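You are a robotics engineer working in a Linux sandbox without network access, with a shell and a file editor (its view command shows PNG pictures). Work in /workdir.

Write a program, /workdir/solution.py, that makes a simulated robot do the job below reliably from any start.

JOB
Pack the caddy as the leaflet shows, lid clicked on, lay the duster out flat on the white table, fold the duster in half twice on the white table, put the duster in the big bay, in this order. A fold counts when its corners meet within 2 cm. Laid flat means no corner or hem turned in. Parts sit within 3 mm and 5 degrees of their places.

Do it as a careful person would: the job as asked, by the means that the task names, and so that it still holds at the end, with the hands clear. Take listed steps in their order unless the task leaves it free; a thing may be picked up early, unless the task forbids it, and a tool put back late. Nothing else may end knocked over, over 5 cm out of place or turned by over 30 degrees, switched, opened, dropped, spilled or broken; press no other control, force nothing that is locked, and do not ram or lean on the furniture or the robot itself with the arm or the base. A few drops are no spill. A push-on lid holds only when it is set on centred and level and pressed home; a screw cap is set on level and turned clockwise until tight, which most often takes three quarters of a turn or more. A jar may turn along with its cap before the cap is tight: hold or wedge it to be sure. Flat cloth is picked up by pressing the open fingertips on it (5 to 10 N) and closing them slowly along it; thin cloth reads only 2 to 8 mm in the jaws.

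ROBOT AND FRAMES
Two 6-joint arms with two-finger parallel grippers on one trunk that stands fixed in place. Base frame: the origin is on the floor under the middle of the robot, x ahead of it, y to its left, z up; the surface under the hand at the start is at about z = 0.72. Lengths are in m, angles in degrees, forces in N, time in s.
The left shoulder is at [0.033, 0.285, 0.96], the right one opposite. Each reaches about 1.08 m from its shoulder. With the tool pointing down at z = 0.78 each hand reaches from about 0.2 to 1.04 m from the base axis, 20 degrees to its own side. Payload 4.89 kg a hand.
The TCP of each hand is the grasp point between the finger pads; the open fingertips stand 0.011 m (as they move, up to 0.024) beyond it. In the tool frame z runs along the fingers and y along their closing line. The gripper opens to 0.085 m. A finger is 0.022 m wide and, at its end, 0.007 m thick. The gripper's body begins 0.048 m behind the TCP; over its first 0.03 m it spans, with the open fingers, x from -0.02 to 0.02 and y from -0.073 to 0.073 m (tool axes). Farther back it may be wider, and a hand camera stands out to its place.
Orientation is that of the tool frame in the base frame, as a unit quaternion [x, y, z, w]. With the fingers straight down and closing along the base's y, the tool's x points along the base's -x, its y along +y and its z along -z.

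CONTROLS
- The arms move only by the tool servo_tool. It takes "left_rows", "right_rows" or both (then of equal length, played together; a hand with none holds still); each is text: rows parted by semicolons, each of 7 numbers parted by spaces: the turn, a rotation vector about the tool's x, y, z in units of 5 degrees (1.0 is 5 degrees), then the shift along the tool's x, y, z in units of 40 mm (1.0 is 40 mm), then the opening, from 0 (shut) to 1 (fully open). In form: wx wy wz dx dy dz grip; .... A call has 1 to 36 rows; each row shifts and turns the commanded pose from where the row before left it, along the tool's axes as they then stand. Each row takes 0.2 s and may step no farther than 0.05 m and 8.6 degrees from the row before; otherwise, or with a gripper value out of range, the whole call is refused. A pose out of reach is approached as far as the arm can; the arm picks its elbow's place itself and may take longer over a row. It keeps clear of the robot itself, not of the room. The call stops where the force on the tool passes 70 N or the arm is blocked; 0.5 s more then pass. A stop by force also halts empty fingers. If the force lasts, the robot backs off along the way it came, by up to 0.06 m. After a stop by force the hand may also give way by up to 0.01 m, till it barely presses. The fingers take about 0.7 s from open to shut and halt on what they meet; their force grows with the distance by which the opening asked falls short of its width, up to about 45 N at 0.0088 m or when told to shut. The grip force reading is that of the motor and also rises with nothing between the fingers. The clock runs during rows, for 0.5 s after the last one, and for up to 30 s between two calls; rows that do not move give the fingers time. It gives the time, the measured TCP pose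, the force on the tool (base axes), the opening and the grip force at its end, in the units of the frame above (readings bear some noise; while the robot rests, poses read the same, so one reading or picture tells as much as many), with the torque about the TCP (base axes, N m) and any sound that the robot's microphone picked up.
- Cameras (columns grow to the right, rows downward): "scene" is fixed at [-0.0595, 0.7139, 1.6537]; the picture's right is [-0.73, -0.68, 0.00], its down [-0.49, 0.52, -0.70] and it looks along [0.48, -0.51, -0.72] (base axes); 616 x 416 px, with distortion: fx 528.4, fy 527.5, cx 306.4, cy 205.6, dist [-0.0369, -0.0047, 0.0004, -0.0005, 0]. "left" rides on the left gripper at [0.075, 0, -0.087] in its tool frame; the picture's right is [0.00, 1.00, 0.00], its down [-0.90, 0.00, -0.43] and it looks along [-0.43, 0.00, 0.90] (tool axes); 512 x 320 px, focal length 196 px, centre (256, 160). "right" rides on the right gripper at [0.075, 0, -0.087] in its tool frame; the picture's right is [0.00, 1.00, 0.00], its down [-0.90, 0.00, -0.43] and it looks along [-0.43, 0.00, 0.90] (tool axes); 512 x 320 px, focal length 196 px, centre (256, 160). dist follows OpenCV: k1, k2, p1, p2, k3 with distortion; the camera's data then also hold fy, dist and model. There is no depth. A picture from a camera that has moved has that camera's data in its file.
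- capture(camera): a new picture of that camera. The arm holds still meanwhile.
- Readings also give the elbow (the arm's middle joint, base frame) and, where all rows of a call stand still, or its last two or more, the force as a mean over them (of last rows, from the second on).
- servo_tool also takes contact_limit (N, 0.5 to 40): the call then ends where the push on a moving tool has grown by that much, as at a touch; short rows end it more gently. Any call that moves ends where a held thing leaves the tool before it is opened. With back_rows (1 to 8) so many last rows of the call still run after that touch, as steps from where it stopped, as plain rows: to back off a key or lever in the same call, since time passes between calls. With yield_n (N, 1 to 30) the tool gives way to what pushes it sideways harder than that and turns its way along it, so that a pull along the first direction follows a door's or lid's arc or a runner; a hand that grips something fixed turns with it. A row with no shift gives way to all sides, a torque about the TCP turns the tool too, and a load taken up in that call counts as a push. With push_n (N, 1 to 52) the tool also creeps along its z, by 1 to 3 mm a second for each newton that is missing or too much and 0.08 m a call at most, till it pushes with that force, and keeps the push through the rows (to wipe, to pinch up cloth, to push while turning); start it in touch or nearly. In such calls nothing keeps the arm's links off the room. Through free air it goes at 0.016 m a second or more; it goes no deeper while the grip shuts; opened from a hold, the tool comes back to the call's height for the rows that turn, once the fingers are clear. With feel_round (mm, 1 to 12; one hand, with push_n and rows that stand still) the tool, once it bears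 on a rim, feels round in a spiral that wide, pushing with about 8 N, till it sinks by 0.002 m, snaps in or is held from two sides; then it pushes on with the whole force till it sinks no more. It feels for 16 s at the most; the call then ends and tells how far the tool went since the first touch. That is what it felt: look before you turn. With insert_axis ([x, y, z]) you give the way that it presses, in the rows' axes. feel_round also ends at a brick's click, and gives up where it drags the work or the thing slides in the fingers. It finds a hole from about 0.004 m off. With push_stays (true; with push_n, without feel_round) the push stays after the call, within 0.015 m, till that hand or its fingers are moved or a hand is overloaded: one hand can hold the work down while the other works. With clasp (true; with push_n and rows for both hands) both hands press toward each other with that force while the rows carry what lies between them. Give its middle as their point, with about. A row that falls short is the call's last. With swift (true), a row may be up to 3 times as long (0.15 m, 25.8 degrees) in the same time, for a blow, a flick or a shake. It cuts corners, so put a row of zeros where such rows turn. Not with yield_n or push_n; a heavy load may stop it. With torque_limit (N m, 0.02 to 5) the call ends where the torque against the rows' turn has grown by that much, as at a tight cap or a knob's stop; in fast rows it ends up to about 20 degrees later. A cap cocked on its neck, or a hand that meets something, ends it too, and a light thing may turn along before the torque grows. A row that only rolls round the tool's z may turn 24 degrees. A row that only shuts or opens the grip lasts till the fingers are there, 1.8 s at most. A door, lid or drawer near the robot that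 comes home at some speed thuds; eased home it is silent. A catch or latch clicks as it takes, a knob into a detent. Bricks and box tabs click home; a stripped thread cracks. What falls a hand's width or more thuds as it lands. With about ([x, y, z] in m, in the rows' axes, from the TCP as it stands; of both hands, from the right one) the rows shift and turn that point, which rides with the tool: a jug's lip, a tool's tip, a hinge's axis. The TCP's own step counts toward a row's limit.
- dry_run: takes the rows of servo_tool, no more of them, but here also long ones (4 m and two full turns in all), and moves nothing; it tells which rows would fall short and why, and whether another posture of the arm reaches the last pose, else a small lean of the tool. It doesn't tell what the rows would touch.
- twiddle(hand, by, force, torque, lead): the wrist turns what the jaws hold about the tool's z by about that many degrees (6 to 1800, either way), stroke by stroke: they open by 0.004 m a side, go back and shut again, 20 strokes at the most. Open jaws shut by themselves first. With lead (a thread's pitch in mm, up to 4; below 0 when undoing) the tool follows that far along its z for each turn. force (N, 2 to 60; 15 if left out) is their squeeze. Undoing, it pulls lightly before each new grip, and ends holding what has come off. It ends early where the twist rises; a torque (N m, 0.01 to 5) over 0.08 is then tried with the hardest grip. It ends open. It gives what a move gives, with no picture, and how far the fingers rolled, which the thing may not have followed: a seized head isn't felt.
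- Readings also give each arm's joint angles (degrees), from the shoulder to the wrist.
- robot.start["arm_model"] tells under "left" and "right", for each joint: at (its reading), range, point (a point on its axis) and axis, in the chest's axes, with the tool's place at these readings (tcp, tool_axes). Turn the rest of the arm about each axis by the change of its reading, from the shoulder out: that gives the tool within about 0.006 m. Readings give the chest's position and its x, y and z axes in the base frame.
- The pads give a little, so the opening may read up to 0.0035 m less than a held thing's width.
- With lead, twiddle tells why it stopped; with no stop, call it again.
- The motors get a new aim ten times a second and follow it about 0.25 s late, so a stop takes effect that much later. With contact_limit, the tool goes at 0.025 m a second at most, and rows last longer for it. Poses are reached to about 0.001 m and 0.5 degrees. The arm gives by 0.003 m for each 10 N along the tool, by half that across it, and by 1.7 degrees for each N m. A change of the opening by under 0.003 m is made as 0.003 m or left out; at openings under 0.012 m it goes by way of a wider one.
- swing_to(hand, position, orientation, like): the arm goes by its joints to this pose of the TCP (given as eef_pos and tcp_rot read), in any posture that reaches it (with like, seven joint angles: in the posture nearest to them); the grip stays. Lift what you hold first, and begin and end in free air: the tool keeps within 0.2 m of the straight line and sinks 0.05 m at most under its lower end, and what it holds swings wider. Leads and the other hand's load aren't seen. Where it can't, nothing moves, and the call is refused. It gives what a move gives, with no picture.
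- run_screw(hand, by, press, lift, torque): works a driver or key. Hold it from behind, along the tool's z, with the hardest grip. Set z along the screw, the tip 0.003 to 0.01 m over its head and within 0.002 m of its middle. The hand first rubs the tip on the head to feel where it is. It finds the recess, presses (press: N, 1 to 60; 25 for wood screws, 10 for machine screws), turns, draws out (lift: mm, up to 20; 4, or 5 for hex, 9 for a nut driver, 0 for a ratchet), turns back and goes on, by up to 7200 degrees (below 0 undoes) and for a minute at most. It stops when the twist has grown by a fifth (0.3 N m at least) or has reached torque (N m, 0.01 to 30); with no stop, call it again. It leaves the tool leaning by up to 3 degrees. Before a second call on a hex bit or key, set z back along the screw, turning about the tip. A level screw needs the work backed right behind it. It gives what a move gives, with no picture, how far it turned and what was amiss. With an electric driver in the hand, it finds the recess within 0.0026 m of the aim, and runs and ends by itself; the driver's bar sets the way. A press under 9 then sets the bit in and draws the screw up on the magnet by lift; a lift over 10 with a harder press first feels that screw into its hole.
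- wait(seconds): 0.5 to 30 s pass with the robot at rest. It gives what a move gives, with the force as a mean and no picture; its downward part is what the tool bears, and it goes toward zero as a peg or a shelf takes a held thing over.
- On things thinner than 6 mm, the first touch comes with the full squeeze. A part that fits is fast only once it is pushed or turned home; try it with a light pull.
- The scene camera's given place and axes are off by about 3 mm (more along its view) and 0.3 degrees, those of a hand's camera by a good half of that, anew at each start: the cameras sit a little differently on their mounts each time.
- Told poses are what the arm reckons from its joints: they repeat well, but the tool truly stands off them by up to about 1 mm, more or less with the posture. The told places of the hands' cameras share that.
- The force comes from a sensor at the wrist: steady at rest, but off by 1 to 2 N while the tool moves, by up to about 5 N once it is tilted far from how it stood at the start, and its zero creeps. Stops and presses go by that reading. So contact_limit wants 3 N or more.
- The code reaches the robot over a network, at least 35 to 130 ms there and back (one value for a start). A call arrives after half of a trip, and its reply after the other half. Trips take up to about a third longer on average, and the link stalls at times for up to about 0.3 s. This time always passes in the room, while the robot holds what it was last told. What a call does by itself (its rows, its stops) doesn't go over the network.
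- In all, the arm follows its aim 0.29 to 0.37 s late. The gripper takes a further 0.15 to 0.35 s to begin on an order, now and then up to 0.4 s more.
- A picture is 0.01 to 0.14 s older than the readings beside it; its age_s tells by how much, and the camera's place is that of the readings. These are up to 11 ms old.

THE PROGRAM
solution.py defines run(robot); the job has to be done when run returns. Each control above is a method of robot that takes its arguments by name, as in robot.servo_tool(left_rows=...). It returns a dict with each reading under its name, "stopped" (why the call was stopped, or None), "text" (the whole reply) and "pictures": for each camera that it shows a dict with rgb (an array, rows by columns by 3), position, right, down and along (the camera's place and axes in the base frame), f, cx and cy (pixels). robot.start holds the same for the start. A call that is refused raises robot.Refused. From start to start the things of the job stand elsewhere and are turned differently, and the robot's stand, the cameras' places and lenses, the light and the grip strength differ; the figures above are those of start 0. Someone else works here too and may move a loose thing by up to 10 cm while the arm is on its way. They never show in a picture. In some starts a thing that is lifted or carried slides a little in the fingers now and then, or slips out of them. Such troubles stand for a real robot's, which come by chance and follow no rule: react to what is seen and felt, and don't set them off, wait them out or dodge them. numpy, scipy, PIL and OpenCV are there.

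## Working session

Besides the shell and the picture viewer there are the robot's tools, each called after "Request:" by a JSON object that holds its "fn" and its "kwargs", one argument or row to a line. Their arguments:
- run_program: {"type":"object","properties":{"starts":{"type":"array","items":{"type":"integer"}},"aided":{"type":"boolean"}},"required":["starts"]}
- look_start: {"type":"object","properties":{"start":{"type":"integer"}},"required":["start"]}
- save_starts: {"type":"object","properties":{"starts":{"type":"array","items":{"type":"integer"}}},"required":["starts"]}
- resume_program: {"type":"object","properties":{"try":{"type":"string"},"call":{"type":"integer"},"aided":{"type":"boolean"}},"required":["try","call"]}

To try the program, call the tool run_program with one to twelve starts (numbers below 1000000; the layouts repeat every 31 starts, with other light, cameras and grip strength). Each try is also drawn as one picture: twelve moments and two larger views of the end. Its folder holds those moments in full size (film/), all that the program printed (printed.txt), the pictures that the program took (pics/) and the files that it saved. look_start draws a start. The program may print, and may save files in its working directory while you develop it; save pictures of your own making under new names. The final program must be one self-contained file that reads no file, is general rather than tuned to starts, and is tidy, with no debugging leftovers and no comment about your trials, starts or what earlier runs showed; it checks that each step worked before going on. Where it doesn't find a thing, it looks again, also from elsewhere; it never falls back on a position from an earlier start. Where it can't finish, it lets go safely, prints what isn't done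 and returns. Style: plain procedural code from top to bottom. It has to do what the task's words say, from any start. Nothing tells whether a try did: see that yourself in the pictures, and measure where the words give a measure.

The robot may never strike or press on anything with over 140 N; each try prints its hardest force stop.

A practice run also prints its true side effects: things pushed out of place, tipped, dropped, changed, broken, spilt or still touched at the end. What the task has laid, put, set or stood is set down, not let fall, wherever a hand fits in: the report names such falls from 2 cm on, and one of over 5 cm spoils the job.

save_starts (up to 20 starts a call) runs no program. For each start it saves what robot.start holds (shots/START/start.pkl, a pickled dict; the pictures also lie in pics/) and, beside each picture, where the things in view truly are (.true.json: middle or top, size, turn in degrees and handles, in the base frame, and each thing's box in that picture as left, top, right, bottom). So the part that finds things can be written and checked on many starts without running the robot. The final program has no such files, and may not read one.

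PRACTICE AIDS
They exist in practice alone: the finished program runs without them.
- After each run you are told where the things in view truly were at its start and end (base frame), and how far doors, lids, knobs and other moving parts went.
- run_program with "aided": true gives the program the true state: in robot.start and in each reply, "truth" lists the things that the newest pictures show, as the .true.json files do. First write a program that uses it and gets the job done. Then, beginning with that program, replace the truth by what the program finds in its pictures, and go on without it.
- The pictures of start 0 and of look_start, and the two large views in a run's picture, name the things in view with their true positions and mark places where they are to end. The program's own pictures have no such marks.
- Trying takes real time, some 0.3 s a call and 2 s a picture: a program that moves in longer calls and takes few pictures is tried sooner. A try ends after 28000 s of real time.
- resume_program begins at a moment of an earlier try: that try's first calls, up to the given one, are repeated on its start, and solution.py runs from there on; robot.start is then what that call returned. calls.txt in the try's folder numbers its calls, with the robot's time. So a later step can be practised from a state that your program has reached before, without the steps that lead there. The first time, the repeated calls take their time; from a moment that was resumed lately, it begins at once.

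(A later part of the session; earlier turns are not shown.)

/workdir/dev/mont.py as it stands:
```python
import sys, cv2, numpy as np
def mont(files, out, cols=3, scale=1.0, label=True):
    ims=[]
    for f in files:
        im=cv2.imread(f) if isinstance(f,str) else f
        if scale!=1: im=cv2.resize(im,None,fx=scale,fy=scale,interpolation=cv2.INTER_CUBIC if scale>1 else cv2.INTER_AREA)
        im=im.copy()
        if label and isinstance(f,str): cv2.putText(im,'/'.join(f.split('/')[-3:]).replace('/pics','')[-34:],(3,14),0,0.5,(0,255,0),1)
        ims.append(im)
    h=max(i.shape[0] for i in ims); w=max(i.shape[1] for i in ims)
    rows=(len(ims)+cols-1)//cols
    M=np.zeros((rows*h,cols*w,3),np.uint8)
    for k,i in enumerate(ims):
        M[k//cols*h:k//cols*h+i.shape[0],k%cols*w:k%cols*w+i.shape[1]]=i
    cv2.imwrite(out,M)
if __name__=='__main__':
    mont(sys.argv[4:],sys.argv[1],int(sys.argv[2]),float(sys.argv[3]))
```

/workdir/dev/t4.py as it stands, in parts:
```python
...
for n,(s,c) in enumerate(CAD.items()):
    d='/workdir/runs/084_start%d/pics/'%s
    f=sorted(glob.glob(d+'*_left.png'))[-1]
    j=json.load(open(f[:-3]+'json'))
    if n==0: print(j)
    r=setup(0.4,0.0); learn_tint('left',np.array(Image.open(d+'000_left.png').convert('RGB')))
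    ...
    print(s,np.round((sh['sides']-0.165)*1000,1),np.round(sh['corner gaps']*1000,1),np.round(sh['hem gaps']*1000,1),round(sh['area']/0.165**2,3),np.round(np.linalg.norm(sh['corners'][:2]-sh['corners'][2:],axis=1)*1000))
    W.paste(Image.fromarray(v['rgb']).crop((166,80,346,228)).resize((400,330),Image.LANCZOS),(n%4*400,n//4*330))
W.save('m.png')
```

Request:
{"fn": "run_program", "kwargs": {
  "starts": [1012,1013,1014,1015,1016,1017,1018,1019,1020,1021,1022,1023],
  "aided": false
}}

```text
start 1012: the program ran to its end; ended at 716 s after 347 calls; force stops 0; side effects: none; picture: runs/085_start1012/film.png
truly, at the start (base frame, m): little wax tin middle [0.588, 0.177, 0.736], turned 71.0 degrees; cork block middle [0.943, 0.198, 0.735], turned -178.0 degrees; dark filler stick middle [0.793, 0.175, 0.755], turned -120.0 degrees; wax brush middle [0.749, 0.2, 0.767], turned -120.0 degrees; red wax lid middle [0.878, 0.097, 0.725], turned 140.0 degrees; duster middle [0.671, -0.041, 0.744], its own corners [[0.738, -0.048, 0.721], [0.698, -0.154, 0.721], [0.747, -0.045, 0.734], [0.596, 0.088, 0.735]], 20% lying open; white table top [0.817, 0.09, 0.72], turned -90.0 degrees; big bay top [0.744, 0.36, 0.725], turned -90.0 degrees; polishing caddy middle [0.708, 0.36, 0.734], turned -90.0 degrees; brush holder middle [0.771, 0.187, 0.73], turned -120.0 degrees
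truly, at the end (base frame, m): little wax tin middle [0.595, 0.429, 0.742], turned 52.0 degrees; cork block middle [0.595, 0.366, 0.741], turned 90.0 degrees; dark filler stick middle [0.594, 0.317, 0.756], turned 90.0 degrees; wax brush middle [0.595, 0.277, 0.768], turned -141.0 degrees; red wax lid middle [0.595, 0.429, 0.758], turned 121.0 degrees; duster middle [0.744, 0.367, 0.728], its own corners [[0.667, 0.446, 0.733], [0.665, 0.446, 0.733], [0.661, 0.442, 0.728], [0.663, 0.441, 0.727]], 26% lying open; white table top [0.817, 0.09, 0.72], turned -90.0 degrees; big bay top [0.746, 0.359, 0.725], turned -90.0 degrees; polishing caddy middle [0.71, 0.359, 0.734], turned -90.0 degrees; corner cap middle [0.588, -0.725, 0.739], turned -90.0 degrees; caddy leaflet middle [1.002, 0.46, 0.853], turned -90.0 degrees; corner cap middle [0.588, -0.767, 0.739], turned -90.0 degrees; brush holder middle [0.771, 0.187, 0.73], turned -119.0 degrees; corner cap middle [0.588, -0.809, 0.739], turned -90.0 degrees

start 1013: the program ran to its end; ended at 996 s after 465 calls; force stops 0; side effects: none; picture: runs/085_start1013/film.png
truly, at the start (base frame, m): little wax tin middle [0.639, 0.104, 0.736], turned 165.0 degrees; cork block middle [0.875, 0.033, 0.735], turned 48.0 degrees; dark filler stick middle [0.796, 0.127, 0.755], turned -88.0 degrees; wax brush middle [0.746, 0.125, 0.767], turned -88.0 degrees; red wax lid middle [0.554, 0.128, 0.725], turned 132.0 degrees; duster middle [0.757, -0.157, 0.743], its own corners [[0.807, -0.202, 0.721], [0.729, -0.25, 0.721], [0.739, -0.121, 0.778], [0.811, -0.093, 0.723]], 18% lying open; white table top [0.817, 0.04, 0.72], turned -90.0 degrees; big bay top [0.744, 0.31, 0.725], turned -90.0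 degrees; polishing caddy middle [0.708, 0.31, 0.734], turned -90.0 degrees; brush holder middle [0.771, 0.126, 0.73], turned -88.0 degrees; caddy leaflet middle [1.017, 0.396, 0.853], turned -91.0 degrees
truly, at the end (base frame, m): little wax tin middle [0.595, 0.38, 0.742], turned 162.0 degrees; cork block middle [0.594, 0.318, 0.741], turned 90.0 degrees; dark filler stick middle [0.594, 0.269, 0.756], turned 180.0 degrees; wax brush middle [0.594, 0.227, 0.768], turned -108.0 degrees; red wax lid middle [0.595, 0.38, 0.758], turned 110.0 degrees; duster middle [0.746, 0.316, 0.729], its own corners [[0.671, 0.392, 0.727], [0.664, 0.386, 0.727], [0.661, 0.399, 0.73], [0.658, 0.386, 0.74]], 27% lying open; white table top [0.817, 0.04, 0.72], turned -90.0 degrees; big bay top [0.745, 0.31, 0.725], turned -90.0 degrees; polishing caddy middle [0.709, 0.31, 0.734], turned -90.0 degrees; caddy leaflet middle [1.017, 0.396, 0.853], turned -91.0 degrees; corner cap middle [0.588, -0.775, 0.739], turned -90.0 degrees; corner cap middle [0.588, -0.817, 0.739], turned -90.0 degrees; brush holder middle [0.771, 0.126, 0.73], turned -88.0 degrees

start 1014: the program ran to its end; ended at 984 s after 465 calls; force stops 0; side effects: none; picture: runs/085_start1014/film.png
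truly, at the start (base frame, m): little wax tin middle [0.55, 0.096, 0.736], turned -23.0 degrees; cork block middle [0.642, 0.126, 0.735], turned 8.0 degrees; dark filler stick middle [0.798, 0.127, 0.755], turned -116.0 degrees; wax brush middle [0.753, 0.148, 0.767], turned -116.0 degrees; red wax lid middle [0.532, 0.192, 0.725], turned 11.0 degrees; duster middle [0.747, -0.067, 0.746], its own corners [[0.797, -0.071, 0.722], [0.771, -0.167, 0.721], [0.765, -0.033, 0.768], [0.674, 0.001, 0.721]], 20% lying open; white table top [0.767, 0.09, 0.72], turned -90.0 degrees; big bay top [0.694, 0.36, 0.725], turned -90.0 degrees; polishing caddy middle [0.658, 0.36, 0.734], turned -90.0 degrees
truly, at the end (base frame, m): little wax tin middle [0.545, 0.429, 0.742], turned -44.0 degrees; cork block middle [0.545, 0.367, 0.741], turned -90.0 degrees; dark filler stick middle [0.544, 0.318, 0.756], turned 90.0 degrees; wax brush middle [0.544, 0.277, 0.768], turned -136.0 degrees; red wax lid middle [0.545, 0.429, 0.758], turned -9.0 degrees; duster middle [0.698, 0.368, 0.729], its own corners [[0.617, 0.444, 0.738], [0.615, 0.44, 0.732], [0.616, 0.444, 0.729], [0.616, 0.437, 0.727]], 26% lying open; white table top [0.767, 0.09, 0.72], turned -90.0 degrees; big bay top [0.695, 0.36, 0.725], turned -90.0 degrees; polishing caddy middle [0.659, 0.36, 0.734], turned -90.0 degrees; corner cap middle [0.538, -0.725, 0.739], turned -90.0 degrees; corner cap middle [0.538, -0.767, 0.739], turned -90.0 degrees; caddy leaflet middle [0.964, 0.353, 0.853], turned -89.0 degrees; corner cap middle [0.538, -0.809, 0.739], turned -90.0 degrees; upright divider middle [0.703, -0.725, 0.768], turned -90.0 degrees; corner cap middle [0.538, -0.851, 0.739], turned -90.0 degrees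; short divider middle [0.648, -0.825, 0.768], turned 0.0 degrees
Setback with the duster after 447 s: the corners did not meet in fold 1.

start 1015: the program ran to its end; ended at 1197 s after 555 calls; force stops 0; side effects: none; picture: runs/085_start1015/film.png
truly, at the start (base frame, m): little wax tin middle [0.601, 0.055, 0.736], turned 178.0 degrees; cork block middle [0.841, 0.059, 0.735], turned -152.0 degrees; dark filler stick middle [0.835, 0.137, 0.755], turned -99.0 degrees; wax brush middle [0.785, 0.145, 0.767], turned -99.0 degrees; red wax lid middle [0.759, 0.064, 0.725], turned 84.0 degrees; duster middle [0.74, -0.192, 0.749], its own corners [[0.777, -0.224, 0.721], [0.723, -0.286, 0.721], [0.806, -0.204, 0.767], [0.75, -0.074, 0.721]], 17% lying open; white table top [0.817, 0.04, 0.72], turned -90.0 degrees; big bay top [0.744, 0.31, 0.725], turned -90.0 degrees; polishing caddy middle [0.708, 0.31, 0.734], turned -90.0 degrees
truly, at the end (base frame, m): little wax tin middle [0.596, 0.378, 0.742], turned 157.0 degrees; cork block middle [0.596, 0.315, 0.741], turned -90.0 degrees; dark filler stick middle [0.595, 0.267, 0.756], turned 179.0 degrees; wax brush middle [0.595, 0.226, 0.768], turned -120.0 degrees; red wax lid middle [0.596, 0.378, 0.758], turned 64.0 degrees; duster middle [0.75, 0.312, 0.732], its own corners [[0.674, 0.39, 0.727], [0.668, 0.384, 0.737], [0.671, 0.395, 0.728], [0.671, 0.389, 0.727]], 25% lying open; white table top [0.817, 0.04, 0.72], turned -90.0 degrees; big bay top [0.746, 0.308, 0.725], turned -90.0 degrees; polishing caddy middle [0.71, 0.308, 0.734], turned -90.0 degrees; caddy leaflet middle [0.988, 0.398, 0.853], turned -89.0 degrees; corner cap middle [0.588, -0.775, 0.739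], turned -90.0 degrees; corner cap middle [0.588, -0.817, 0.739], turned -90.0 degrees; brush holder middle [0.81, 0.141, 0.73], turned -99.0 degrees

start 1016: the program ran to its end; ended at 1144 s after 539 calls; force stops 0; side effects: wk stand tipped; picture: runs/085_start1016/film.png
truly, at the start (base frame, m): little wax tin middle [0.568, 0.054, 0.736], turned -95.0 degrees; cork block middle [0.707, 0.043, 0.735], turned -112.0 degrees; dark filler stick middle [0.839, -0.007, 0.755], turned -61.0 degrees; wax brush middle [0.795, -0.031, 0.767], turned -61.0 degrees; red wax lid middle [0.578, -0.02, 0.725], turned 2.0 degrees; duster middle [0.71, -0.283, 0.748], its own corners [[0.767, -0.275, 0.724], [0.752, -0.372, 0.721], [0.733, -0.254, 0.776], [0.647, -0.235, 0.725]], 17% lying open; white table top [0.817, -0.06, 0.72], turned -90.0 degrees; big bay top [0.744, 0.21, 0.725], turned -90.0 degrees; polishing caddy middle [0.708, 0.21, 0.734], turned -90.0 degrees; brush holder middle [0.817, -0.019, 0.73], turned -61.0 degrees; caddy leaflet middle [1.014, 0.282, 0.853], turned -91.0 degrees
truly, at the end (base frame, m): little wax tin middle [0.594, 0.278, 0.742], turned -125.0 degrees; cork block middle [0.594, 0.215, 0.741], turned -90.0 degrees; dark filler stick middle [0.594, 0.166, 0.756], turned 180.0 degrees; wax brush middle [0.595, 0.126, 0.768], turned -82.0 degrees; red wax lid middle [0.594, 0.278, 0.758], turned -19.0 degrees; duster middle [0.744, 0.22, 0.729], its own corners [[0.672, 0.295, 0.727], [0.669, 0.296, 0.727], [0.663, 0.296, 0.728], [0.657, 0.291, 0.736]], 26% lying open; white table top [0.817, -0.06, 0.72], turned -90.0 degrees; big bay top [0.745, 0.209, 0.725], turned -90.0 degrees; polishing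 caddy middle [0.709, 0.209, 0.734], turned -90.0 degrees; caddy leaflet middle [1.014, 0.282, 0.853], turned -91.0 degrees

start 1017: the program ran to its end; ended at 799 s after 398 calls; force stops 0; side effects: none; picture: runs/085_start1017/film.png
truly, at the start (base frame, m): little wax tin middle [0.516, 0.16, 0.736], turned 73.0 degrees; cork block middle [0.437, 0.172, 0.735], turned -123.0 degrees; dark filler stick middle [0.751, 0.16, 0.755], turned -83.0 degrees; wax brush middle [0.701, 0.154, 0.767], turned -83.0 degrees; red wax lid middle [0.41, 0.036, 0.725], turned -102.0 degrees; duster middle [0.605, -0.066, 0.743], its own corners [[0.656, -0.092, 0.724], [0.611, -0.17, 0.721], [0.669, -0.082, 0.721], [0.636, 0.031, 0.721]], 20% lying open; white table top [0.667, 0.09, 0.72], turned -90.0 degrees; big bay top [0.594, 0.36, 0.725], turned -90.0 degrees; caddy leaflet middle [0.869, 0.422, 0.853], turned -90.0 degrees; polishing caddy middle [0.558, 0.36, 0.734], turned -90.0 degrees; brush holder middle [0.726, 0.157, 0.73], turned -83.0 degrees
truly, at the end (base frame, m): little wax tin middle [0.444, 0.429, 0.742], turned 53.0 degrees; cork block middle [0.443, 0.366, 0.741], turned -90.0 degrees; dark filler stick middle [0.442, 0.317, 0.756], turned -180.0 degrees; wax brush middle [0.443, 0.276, 0.768], turned -103.0 degrees; red wax lid middle [0.444, 0.429, 0.758], turned -122.0 degrees; duster middle [0.584, 0.375, 0.729], its own corners [[0.498, 0.452, 0.73], [0.499, 0.44, 0.741], [0.508, 0.454, 0.727], [0.507, 0.449, 0.728]], 26% lying open; white table top [0.667, 0.09, 0.72], turned -90.0 degrees; big bay top [0.594, 0.36, 0.725], turned -90.0 degrees; polishing caddy middle [0.558, 0.36, 0.734], turned -90.0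 degrees; corner cap middle [0.438, -0.725, 0.739], turned -90.0 degrees; upright divider middle [0.603, -0.725, 0.768], turned -90.0 degrees; corner cap middle [0.438, -0.767, 0.739], turned -90.0 degrees; upright divider middle [0.603, -0.775, 0.768], turned -90.0 degrees; caddy leaflet middle [0.869, 0.422, 0.853], turned -90.0 degrees; corner cap middle [0.438, -0.809, 0.739], turned -90.0 degrees; short divider middle [0.548, -0.825, 0.768], turned 0.0 degrees

start 1018: the program ran to its end; ended at 991 s after 453 calls; force stops 0; side effects: none; picture: runs/085_start1018/film.png
truly, at the start (base frame, m): little wax tin middle [0.505, 0.002, 0.736], turned -35.0 degrees; cork block middle [0.582, 0.083, 0.735], turned 101.0 degrees; dark filler stick middle [0.721, 0.091, 0.755], turned -89.0 degrees; wax brush middle [0.671, 0.09, 0.767], turned -89.0 degrees; red wax lid middle [0.609, 0.006, 0.725], turned 73.0 degrees; duster middle [0.611, -0.233, 0.744], its own corners [[0.675, -0.242, 0.724], [0.635, -0.334, 0.721], [0.583, -0.21, 0.785], [0.608, -0.133, 0.721]], 21% lying open; white table top [0.667, -0.01, 0.72], turned -90.0 degrees; big bay top [0.594, 0.26, 0.725], turned -90.0 degrees; polishing caddy middle [0.558, 0.26, 0.734], turned -90.0 degrees; brush holder middle [0.696, 0.091, 0.73], turned -89.0 degrees; caddy leaflet middle [0.869, 0.28, 0.853], turned -90.0 degrees
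truly, at the end (base frame, m): little wax tin middle [0.445, 0.329, 0.742], turned -56.0 degrees; cork block middle [0.444, 0.266, 0.741], turned 90.0 degrees; dark filler stick middle [0.445, 0.217, 0.756], turned 179.0 degrees; wax brush middle [0.444, 0.176, 0.768], turned -110.0 degrees; red wax lid middle [0.445, 0.329, 0.759], turned 43.0 degrees; duster middle [0.595, 0.262, 0.729], its own corners [[0.513, 0.344, 0.727], [0.514, 0.336, 0.727], [0.516, 0.338, 0.727], [0.513, 0.335, 0.729]], 26% lying open; white table top [0.667, -0.01, 0.72], turned -90.0 degrees; big bay top [0.595, 0.259, 0.725], turned -90.0 degrees; polishing caddy middle [0.559, 0.259, 0.734], turned -90.0 degrees; caddy leaflet middle [0.869, 0.28, 0.853], turned -90.0 degrees; corner cap middle [0.438, -0.825, 0.739], turned -90.0 degrees; upright divider middle [0.603, -0.825, 0.768], turned -90.0 degrees

start 1019: the program ran to its end; ended at 927 s after 464 calls; force stops 1, the hardest at 70 N; side effects: none; picture: runs/085_start1019/film.png
truly, at the start (base frame, m): little wax tin middle [0.472, -0.015, 0.736], turned -77.0 degrees; cork block middle [0.702, -0.053, 0.735], turned -55.0 degrees; dark filler stick middle [0.723, 0.054, 0.755], turned -98.0 degrees; wax brush middle [0.674, 0.061, 0.767], turned -98.0 degrees; red wax lid middle [0.561, -0.009, 0.725], turned 15.0 degrees; duster middle [0.644, -0.256, 0.75], its own corners [[0.697, -0.252, 0.724], [0.678, -0.36, 0.721], [0.668, -0.222, 0.774], [0.569, -0.159, 0.721]], 18% lying open; white table top [0.717, -0.06, 0.72], turned -90.0 degrees; big bay top [0.644, 0.21, 0.725], turned -90.0 degrees; polishing caddy middle [0.608, 0.21, 0.734], turned -90.0 degrees; brush holder middle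 [0.699, 0.057, 0.73], turned -98.0 degrees
truly, at the end (base frame, m): little wax tin middle [0.494, 0.28, 0.742], turned -99.0 degrees; cork block middle [0.492, 0.217, 0.741], turned -90.0 degrees; dark filler stick middle [0.492, 0.169, 0.756], turned 180.0 degrees; wax brush middle [0.493, 0.126, 0.768], turned -118.0 degrees; red wax lid middle [0.494, 0.28, 0.758], turned -5.0 degrees; duster middle [0.646, 0.218, 0.73], its own corners [[0.559, 0.29, 0.727], [0.556, 0.286, 0.738], [0.555, 0.285, 0.727], [0.581, 0.306, 0.727]], 27% lying open; white table top [0.717, -0.06, 0.72], turned -90.0 degrees; big bay top [0.644, 0.21, 0.725], turned -90.0 degrees; polishing caddy middle [0.608, 0.21, 0.734], turned -90.0 degrees; caddy leaflet middle [0.891, 0.3, 0.853], turned -95.0 degrees; brush holder middle [0.699, 0.058, 0.73], turned -98.0 degrees

start 1020: the program ran to its end; ended at 1554 s after 728 calls; force stops 0; side effects: none; picture: runs/085_start1020/film.png
truly, at the start (base frame, m): little wax tin middle [0.57, 0.198, 0.736], turned -84.0 degrees; cork block middle [0.785, 0.156, 0.735], turned 65.0 degrees; dark filler stick middle [0.716, 0.202, 0.755], turned -83.0 degrees; wax brush middle [0.667, 0.196, 0.767], turned -83.0 degrees; red wax lid middle [0.869, 0.102, 0.725], turned 62.0 degrees; duster middle [0.647, -0.052, 0.746], its own corners [[0.706, -0.055, 0.727], [0.681, -0.15, 0.721], [0.697, -0.034, 0.743], [0.645, 0.039, 0.721]], 16% lying open; white table top [0.767, 0.14, 0.72], turned -90.0 degrees; big bay top [0.694, 0.41, 0.725], turned -90.0 degrees; polishing caddy middle [0.658, 0.41, 0.734], turned -90.0 degrees; brush holder middle [0.691, 0.199, 0.73], turned -83.0 degrees
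truly, at the end (base frame, m): little wax tin middle [0.545, 0.48, 0.742], turned -104.0 degrees; cork block middle [0.545, 0.416, 0.741], turned 90.0 degrees; dark filler stick middle [0.543, 0.368, 0.756], turned 180.0 degrees; wax brush middle [0.544, 0.326, 0.768], turned -104.0 degrees; red wax lid middle [0.545, 0.48, 0.758], turned 42.0 degrees; duster middle [0.698, 0.422, 0.728], its own corners [[0.612, 0.493, 0.733], [0.61, 0.495, 0.729], [0.613, 0.496, 0.728], [0.615, 0.492, 0.727]], 26% lying open; white table top [0.767, 0.14, 0.72], turned -90.0 degrees; big bay top [0.695, 0.409, 0.725], turned -90.0 degrees; polishing caddy middle [0.659, 0.409, 0.734], turned -90.0 degrees; corner cap middle [0.538, -0.675, 0.739], turned -90.0 degrees; corner cap middle [0.538, -0.717, 0.739], turned -90.0 degrees; corner cap middle [0.538, -0.759, 0.739], turned -90.0 degrees; upright divider middle [0.703, -0.675, 0.768], turned -90.0 degrees; corner cap middle [0.538, -0.801, 0.739], turned -90.0 degrees; caddy leaflet middle [0.978, 0.5, 0.853], turned -90.0 degrees; short divider middle [0.648, -0.775, 0.768], turned 0.0 degrees
Setback with the duster after 817 s: the duster does not lie neatly in the bay.

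start 1021: the program ran to its end; ended at 770 s after 380 calls; force stops 0; side effects: none; picture: runs/085_start1021/film.png
truly, at the start (base frame, m): little wax tin middle [0.42, 0.0, 0.736], turned -57.0 degrees; cork block middle [0.573, 0.092, 0.735], turned 103.0 degrees; dark filler stick middle [0.713, 0.028, 0.755], turned -64.0 degrees; wax brush middle [0.668, 0.007, 0.767], turned -64.0 degrees; red wax lid middle [0.481, 0.1, 0.725], turned -28.0 degrees; duster middle [0.609, -0.211, 0.742], its own corners [[0.673, -0.246, 0.721], [0.592, -0.315, 0.721], [0.606, -0.185, 0.776], [0.608, -0.119, 0.721]], 19% lying open; white table top [0.667, -0.01, 0.72], turned -90.0 degrees; big bay top [0.594, 0.26, 0.725], turned -90.0 degrees; caddy leaflet middle [0.868, 0.336, 0.853], turned -88.0 degrees; polishing caddy middle [0.558, 0.26, 0.734], turned -90.0 degrees; brush holder middle [0.69, 0.017, 0.73], turned -64.0 degrees
truly, at the end (base frame, m): little wax tin middle [0.444, 0.33, 0.742], turned -77.0 degrees; cork block middle [0.443, 0.266, 0.741], turned 90.0 degrees; dark filler stick middle [0.443, 0.217, 0.756], turned 180.0 degrees; wax brush middle [0.443, 0.176, 0.768], turned -84.0 degrees; red wax lid middle [0.444, 0.33, 0.758], turned -54.0 degrees; duster middle [0.588, 0.276, 0.729], its own corners [[0.513, 0.35, 0.727], [0.498, 0.342, 0.729], [0.503, 0.355, 0.73], [0.51, 0.351, 0.728]], 27% lying open; white table top [0.667, -0.01, 0.72], turned -90.0 degrees; big bay top [0.594, 0.26, 0.725], turned -90.0 degrees; polishing caddy middle [0.558, 0.26, 0.734], turned -90.0 degrees; caddy leaflet middle [0.868, 0.336, 0.853], turned -88.0 degrees; corner cap middle [0.438, -0.825, 0.739], turned -90.0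 degrees; upright divider middle [0.603, -0.825, 0.768], turned -90.0 degrees

start 1022: the program ran to its end; ended at 1885 s after 899 calls; force stops 0; side effects: none; picture: runs/085_start1022/film.png
truly, at the start (base frame, m): little wax tin middle [0.621, 0.079, 0.736], turned 86.0 degrees; cork block middle [0.915, -0.041, 0.735], turned -39.0 degrees; dark filler stick middle [0.872, 0.111, 0.755], turned -89.0 degrees; wax brush middle [0.822, 0.109, 0.767], turned -89.0 degrees; red wax lid middle [0.701, 0.083, 0.725], turned -85.0 degrees; duster middle [0.786, -0.153, 0.748], its own corners [[0.822, -0.169, 0.721], [0.791, -0.243, 0.722], [0.84, -0.147, 0.787], [0.809, -0.06, 0.721]], 17% lying open; white table top [0.817, -0.01, 0.72], turned -90.0 degrees; big bay top [0.744, 0.26, 0.725], turned -90.0 degrees; polishing caddy middle [0.708, 0.26, 0.734], turned -90.0 degrees; brush holder middle [0.847, 0.11, 0.73], turned -89.0 degrees; caddy leaflet middle [1.013, 0.319, 0.853], turned -89.0 degrees
truly, at the end (base frame, m): little wax tin middle [0.595, 0.329, 0.742], turned 65.0 degrees; cork block middle [0.595, 0.266, 0.741], turned -90.0 degrees; dark filler stick middle [0.595, 0.217, 0.756], turned 179.0 degrees; wax brush middle [0.593, 0.176, 0.768], turned -110.0 degrees; red wax lid middle [0.595, 0.329, 0.758], turned -105.0 degrees; duster middle [0.743, 0.266, 0.729], its own corners [[0.668, 0.341, 0.743], [0.662, 0.339, 0.729], [0.661, 0.339, 0.732], [0.666, 0.341, 0.736]], 26% lying open; white table top [0.817, -0.01, 0.72], turned -90.0 degrees; big bay top [0.745, 0.259, 0.725], turned -90.0 degrees; polishing caddy middle [0.709, 0.259, 0.734], turned -90.0 degrees; caddy leaflet middle [1.013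, 0.319, 0.853], turned -89.0 degrees; brush holder middle [0.847, 0.11, 0.73], turned -89.0 degrees; corner cap middle [0.588, -0.825, 0.739], turned -90.0 degrees
Setback with the duster after 1254 s: the corners did not meet in fold 2.

start 1023: the program ran to its end; ended at 2512 s after 1162 calls; force stops 2, the hardest at 70 N; side effects: none; picture: runs/085_start1023/film.png
truly, at the start (base frame, m): little wax tin middle [0.292, 0.03, 0.736], turned 120.0 degrees; cork block middle [0.388, 0.03, 0.735], turned -6.0 degrees; dark filler stick middle [0.547, 0.043, 0.755], turned -90.0 degrees; wax brush middle [0.497, 0.043, 0.767], turned -90.0 degrees; red wax lid middle [0.557, -0.063, 0.725], turned 7.0 degrees; duster middle [0.465, -0.226, 0.744], its own corners [[0.505, -0.272, 0.721], [0.454, -0.365, 0.721], [0.537, -0.259, 0.735], [0.399, -0.083, 0.721]], 21% lying open; white table top [0.517, -0.06, 0.72], turned -90.0 degrees; big bay top [0.444, 0.21, 0.725], turned -90.0 degrees; caddy leaflet middle [0.718, 0.28, 0.853], turned -92.0 degrees; brush holder middle [0.522, 0.043, 0.73], turned -90.0 degrees; polishing caddy middle [0.408, 0.21, 0.734], turned -90.0 degrees
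truly, at the end (base frame, m): little wax tin middle [0.292, 0.279, 0.742], turned 99.0 degrees; cork block middle [0.291, 0.216, 0.741], turned -89.0 degrees; dark filler stick middle [0.291, 0.166, 0.756], turned -180.0 degrees; wax brush middle [0.291, 0.125, 0.768], turned -110.0 degrees; red wax lid middle [0.292, 0.279, 0.758], turned -14.0 degrees; duster middle [0.443, -0.197, 0.722], its own corners [[0.52, -0.025, 0.721], [0.518, -0.356, 0.723], [0.516, -0.367, 0.721], [0.501, -0.047, 0.721]], 50% lying open; white table top [0.517, -0.06, 0.72], turned -90.0 degrees; big bay top [0.442, 0.209, 0.725], turned -90.0 degrees; polishing caddy middle [0.406, 0.209, 0.734], turned -90.0 degrees; caddy leaflet middle [0.718, 0.28, 0.853], turned -92.0 degrees; upright divider middle [0.453, -0.875, 0.768], turned -90.0 degrees; brush holder middle [0.522, 0.043, 0.73], turned -90.0 degrees
Setback with the duster after 643 s: the corners did not meet in fold 2.
Setback with the duster after 1172 s: the duster does not lie neatly in the bay.
Setback with the duster after 1539 s: the corners did not meet in fold 2.
Setback with the duster after 2144 s: the corners did not meet in fold 2.
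Setback with the duster after 2504 s: the corners did not meet in fold 1.
The duster is not folded and put away: the corners did not meet in fold 1.
```

```bash
cd /workdir; python3 - <<'EOF'
import numpy as np, itertools, glob
from PIL import Image, ImageDraw
E={1012:[[0.667,0.446,0.733],[0.665,0.446,0.733],[0.661,0.442,0.728],[0.663,0.441,0.727]],1013:[[0.671,0.392,0.727],[0.664,0.386,0.727],[0.661,0.399,0.73],[0.658,0.386,0.74]],1014:[[0.617,0.444,0.738],[0.615,0.44,0.732],[0.616,0.444,0.729],[0.616,0.437,0.727]],1015:[[0.674,0.39,0.727],[0.668,0.384,0.737],[0.671,0.395,0.728],[0.671,0.389,0.727]],1016:[[0.672,0.295,0.727],[0.669,0.296,0.727],[0.663,0.296,0.728],[0.657,0.291,0.736]],1017:[[0.498,0.452,0.73],[0.499,0.44,0.741],[0.508,0.454,0.727],[0.507,0.449,0.728]],1018:[[0.513,0.344,0.727],[0.514,0.336,0.727],[0.516,0.338,0.727],[0.513,0.335,0.729]],1019:[[0.559,0.29,0.727],[0.556,0.286,0.738],[0.555,0.285,0.727],[0.581,0.306,0.727]],1020:[[0.612,0.493,0.733],[0.61,0.495,0.729],[0.613,0.496,0.728],[0.615,0.492,0.727]],1021:[[0.513,0.35,0.727],[0.498,0.342,0.729],[0.503,0.355,0.73],[0.51,0.351,0.728]],1022:[[0.668,0.341,0.743],[0.662,0.339,0.729],[0.661,0.339,0.732],[0.666,0.341,0.736]]}
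for s,k in E.items():
    k=np.array(k); print(s, round(1000*max(np.linalg.norm(a-b) for a,b in itertools.combinations(k,2)),1), round(1000*max(np.linalg.norm((a-b)[:2]) for a,b in itertools.combinations(k,2)),1))
fs=sorted(glob.glob('runs/085_start1016/pics/*_left.png'))
fs=[f for f in fs if 70<=int(f.split('/')[-1].split('_')[0])<=260][:24]
W=Image.new('RGB',(6*256,((len(fs)+5)//6)*200))
for i,f in enumerate(fs):
    im=Image.open(f).crop((128,40,384,240)); ImageDraw.Draw(im).text((2,2),f.split('/')[-1][:3],fill=(255,0,0)); W.paste(im,(i%6*256,i//6*200))
W.save('dev/m.png')
EOF
sed -e 's/084_start/085_start/; s/^CAD=.*/CAD={1012:(0.71,0.359),1013:(0.709,0.31),1014:(0.659,0.36),1015:(0.71,0.308),1016:(0.709,0.209),1017:(0.558,0.36),1018:(0.559,0.259),1019:(0.608,0.21),1020:(0.659,0.409),1021:(0.558,0.26),1022:(0.709,0.259)}/; s/(166,80,346,228)/(166,30,346,178)/; s/m.png/m2.png/; s/if n==0: print(j)/pass/' dev/t4.py > dev/t5.py; cd dev; python3 t5.py
```

```text
1012 8.8 7.2
1013 19.3 14.3
1014 13.1 7.1
1015 14.5 11.4
1016 17.9 15.5
1017 21.7 16.6
1018 9.2 9.0
1019 33.9 33.4
1020 6.8 5.8
1021 17.1 17.0
1022 15.4 7.3
1012 [ 9.5  2.7 -2.6  0.5] [3.5 4.  2.  0.8] [0.9 0.8 1.2 1.1] 1.03 [234. 239.]
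1013 [8.1 4.2 9.8 8.8] [7.4 1.7 4.2 6.7] [1.7 2.4 1.  1.1] 1.09 [248. 240.]
1014 [ 9.4  5.6  6.5 -2.9] [2.2 4.9 1.8 0.4] [1.  0.9 1.4 1. ] 1.058 [239. 241.]
1015 [  4.4   3.7  -6.3 -13.7] [6.6 5.1 4.2 0.4] [0.9 1.3 3.3 2.2] 0.958 [236. 221.]
1016 [ 0.1  1.6 10.7  5.7] [5.  3.5 3.7 8.7] [1.3 0.7 1.1 1.2] 1.05 [239. 240.]
1017 [-0.   4.2 10.4  8.5] [4.9 0.9 5.2 7.7] [1.5 1.4 0.8 1.2] 1.064 [246. 237.]
1018 [ 7.   7.   7.4 -0.1] [4.  3.2 4.6 1.8] [1.7 1.6 1.4 0.8] 1.063 [244. 238.]
1019 [14.7  4.2  6.3  9.1] [17.1  0.3  1.7  2.4] [1.8 2.3 2.5 2.6] 1.099 [251. 240.]
1020 [ 4.8  4.5  2.4 -0.2] [2.9 4.9 0.5 2.3] [1.1 0.9 1.4 1.1] 1.035 [239. 236.]
1021 [ 3.8 -0.5  3.2 14.5] [10.4  2.6  4.1  6.3] [1.8 1.5 0.8 2.8] 1.055 [247. 235.]
1022 [ 2.9  2.  -0.1 -4.9] [5.2 3.9 2.7 1.6] [1.3 1.2 1.4 1.4] 0.998 [232. 234.]
```

View /workdir/dev/m.png

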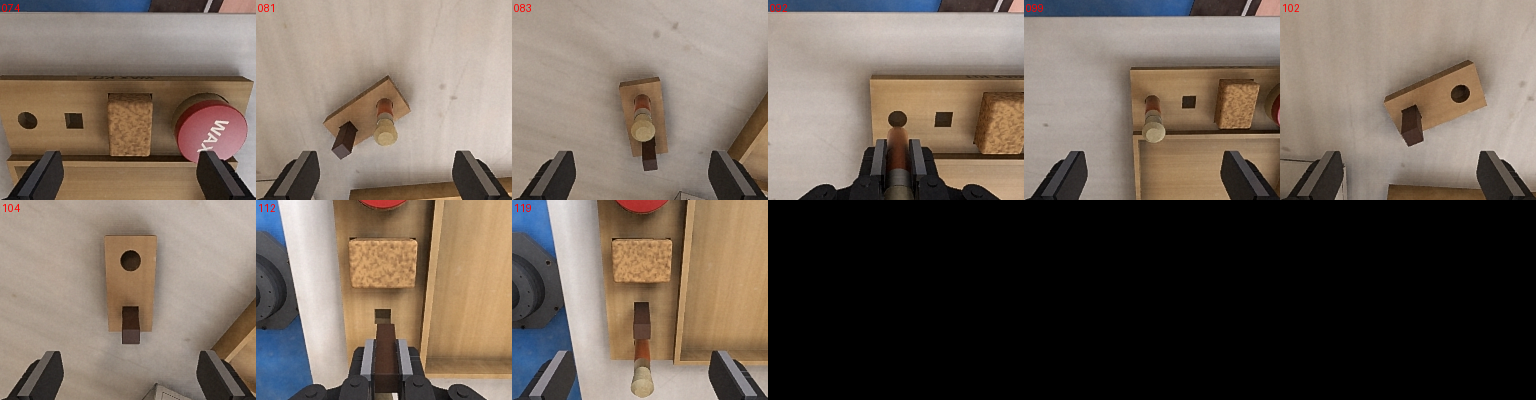

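View /workdir/dev/m2.png

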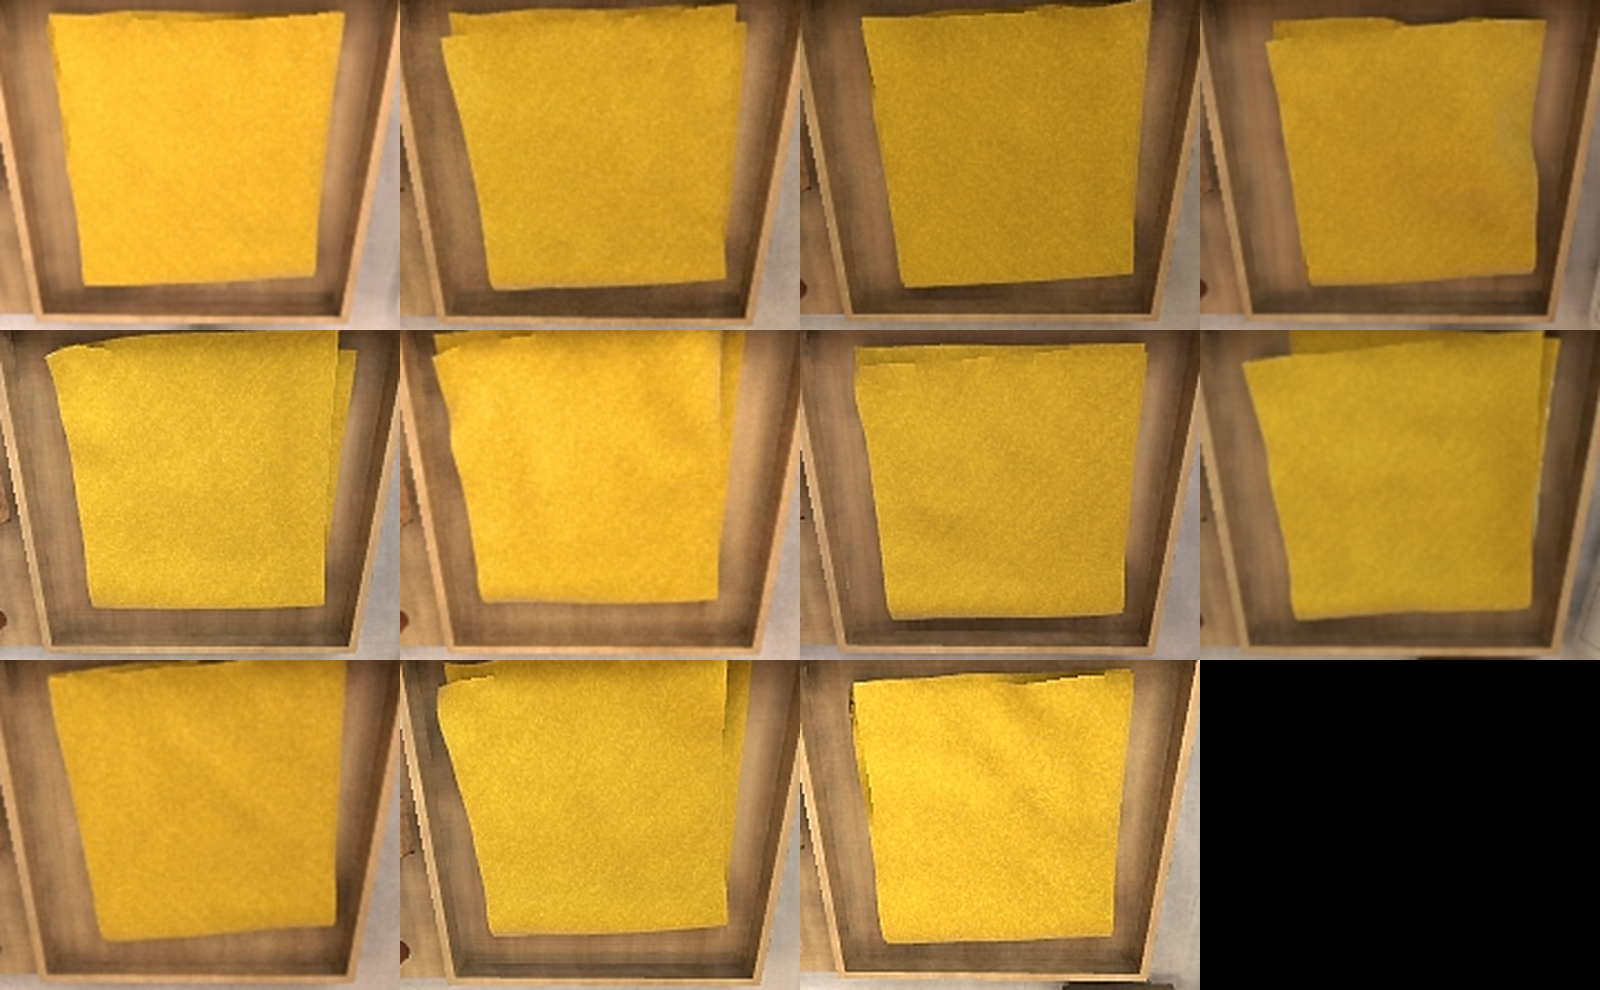

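View /workdir/runs/085_start1016/film.png

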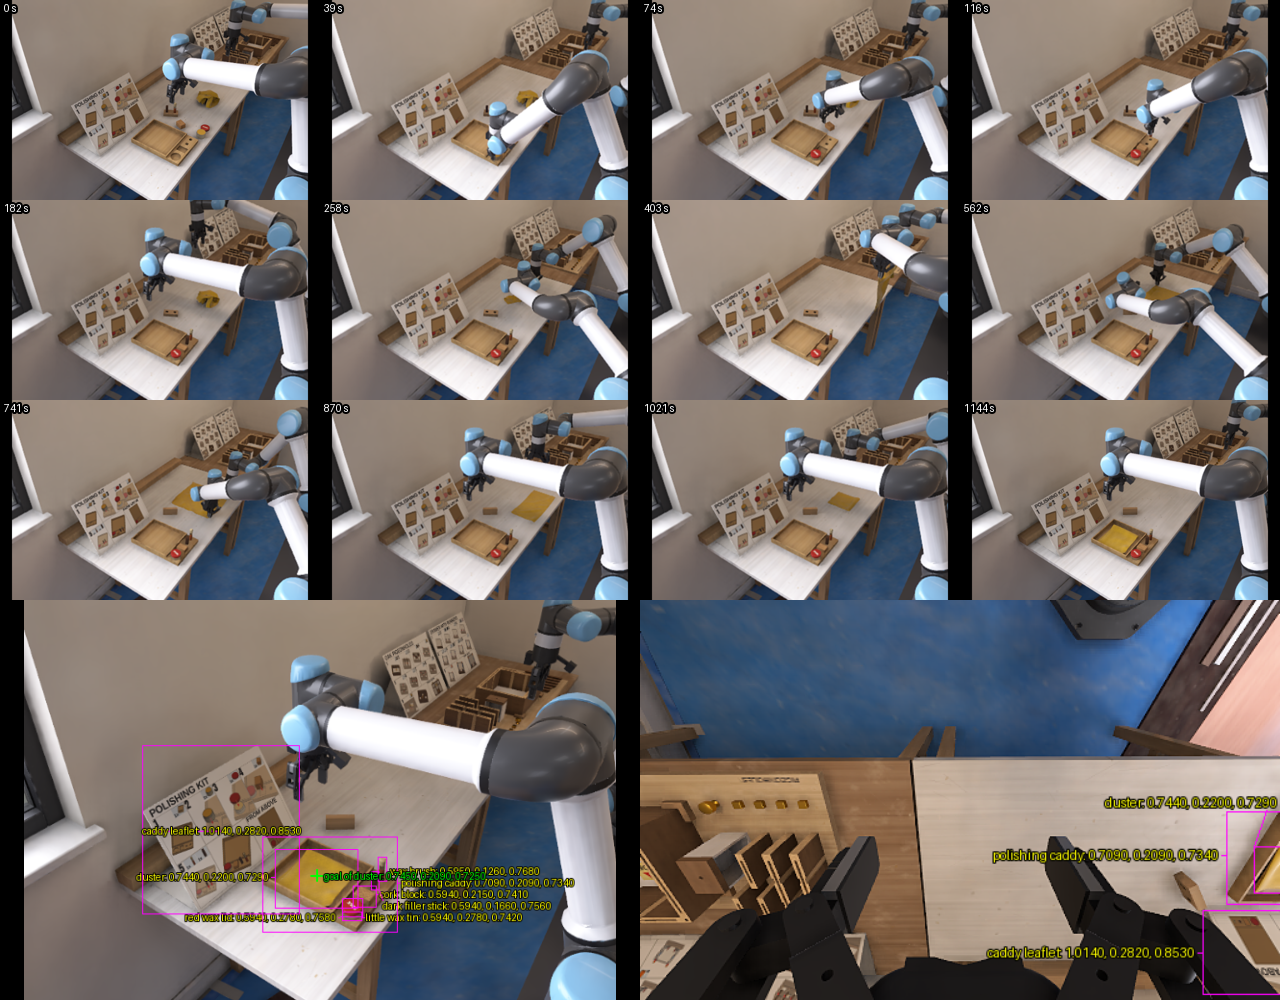

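```bash
cd /workdir; cat > dev/t6.py <<'EOF'
from env import *
from PIL import Image, ImageDraw
d='/workdir/runs/085_start1016/'
caps=[l.split()[1] for l in open(d+'calls.txt') if 'capture' in l]
fs=sorted([f for f in glob.glob(d+'pics/*.png') if not os.path.basename(f).startswith('000')],key=lambda f:int(os.path.basename(f).split('_')[0]))
print(len(caps),len(fs))
sel=[(f,t) for f,t in zip(fs,caps) if 330<float(t)<800][:12]
W=Image.new('RGB',(3*512,4*320))
for i,(f,t) in enumerate(sel):
    im=Image.open(f).convert('RGB'); ImageDraw.Draw(im).text((2,2),os.path.basename(f)+' '+t,fill=(255,0,0)); W.paste(im,(i%3*512,i//3*320))
W.save('m.png')
EOF
cd dev; python3 t6.py; ls ../runs/085_start1016/film
```

```text
69 69
00_0s.png
01_39s.png
02_74s.png
03_116s.png
04_182s.png
05_258s.png
06_403s.png
07_562s.png
08_741s.png
09_870s.png
10_1021s.png
11_1144s.png
```

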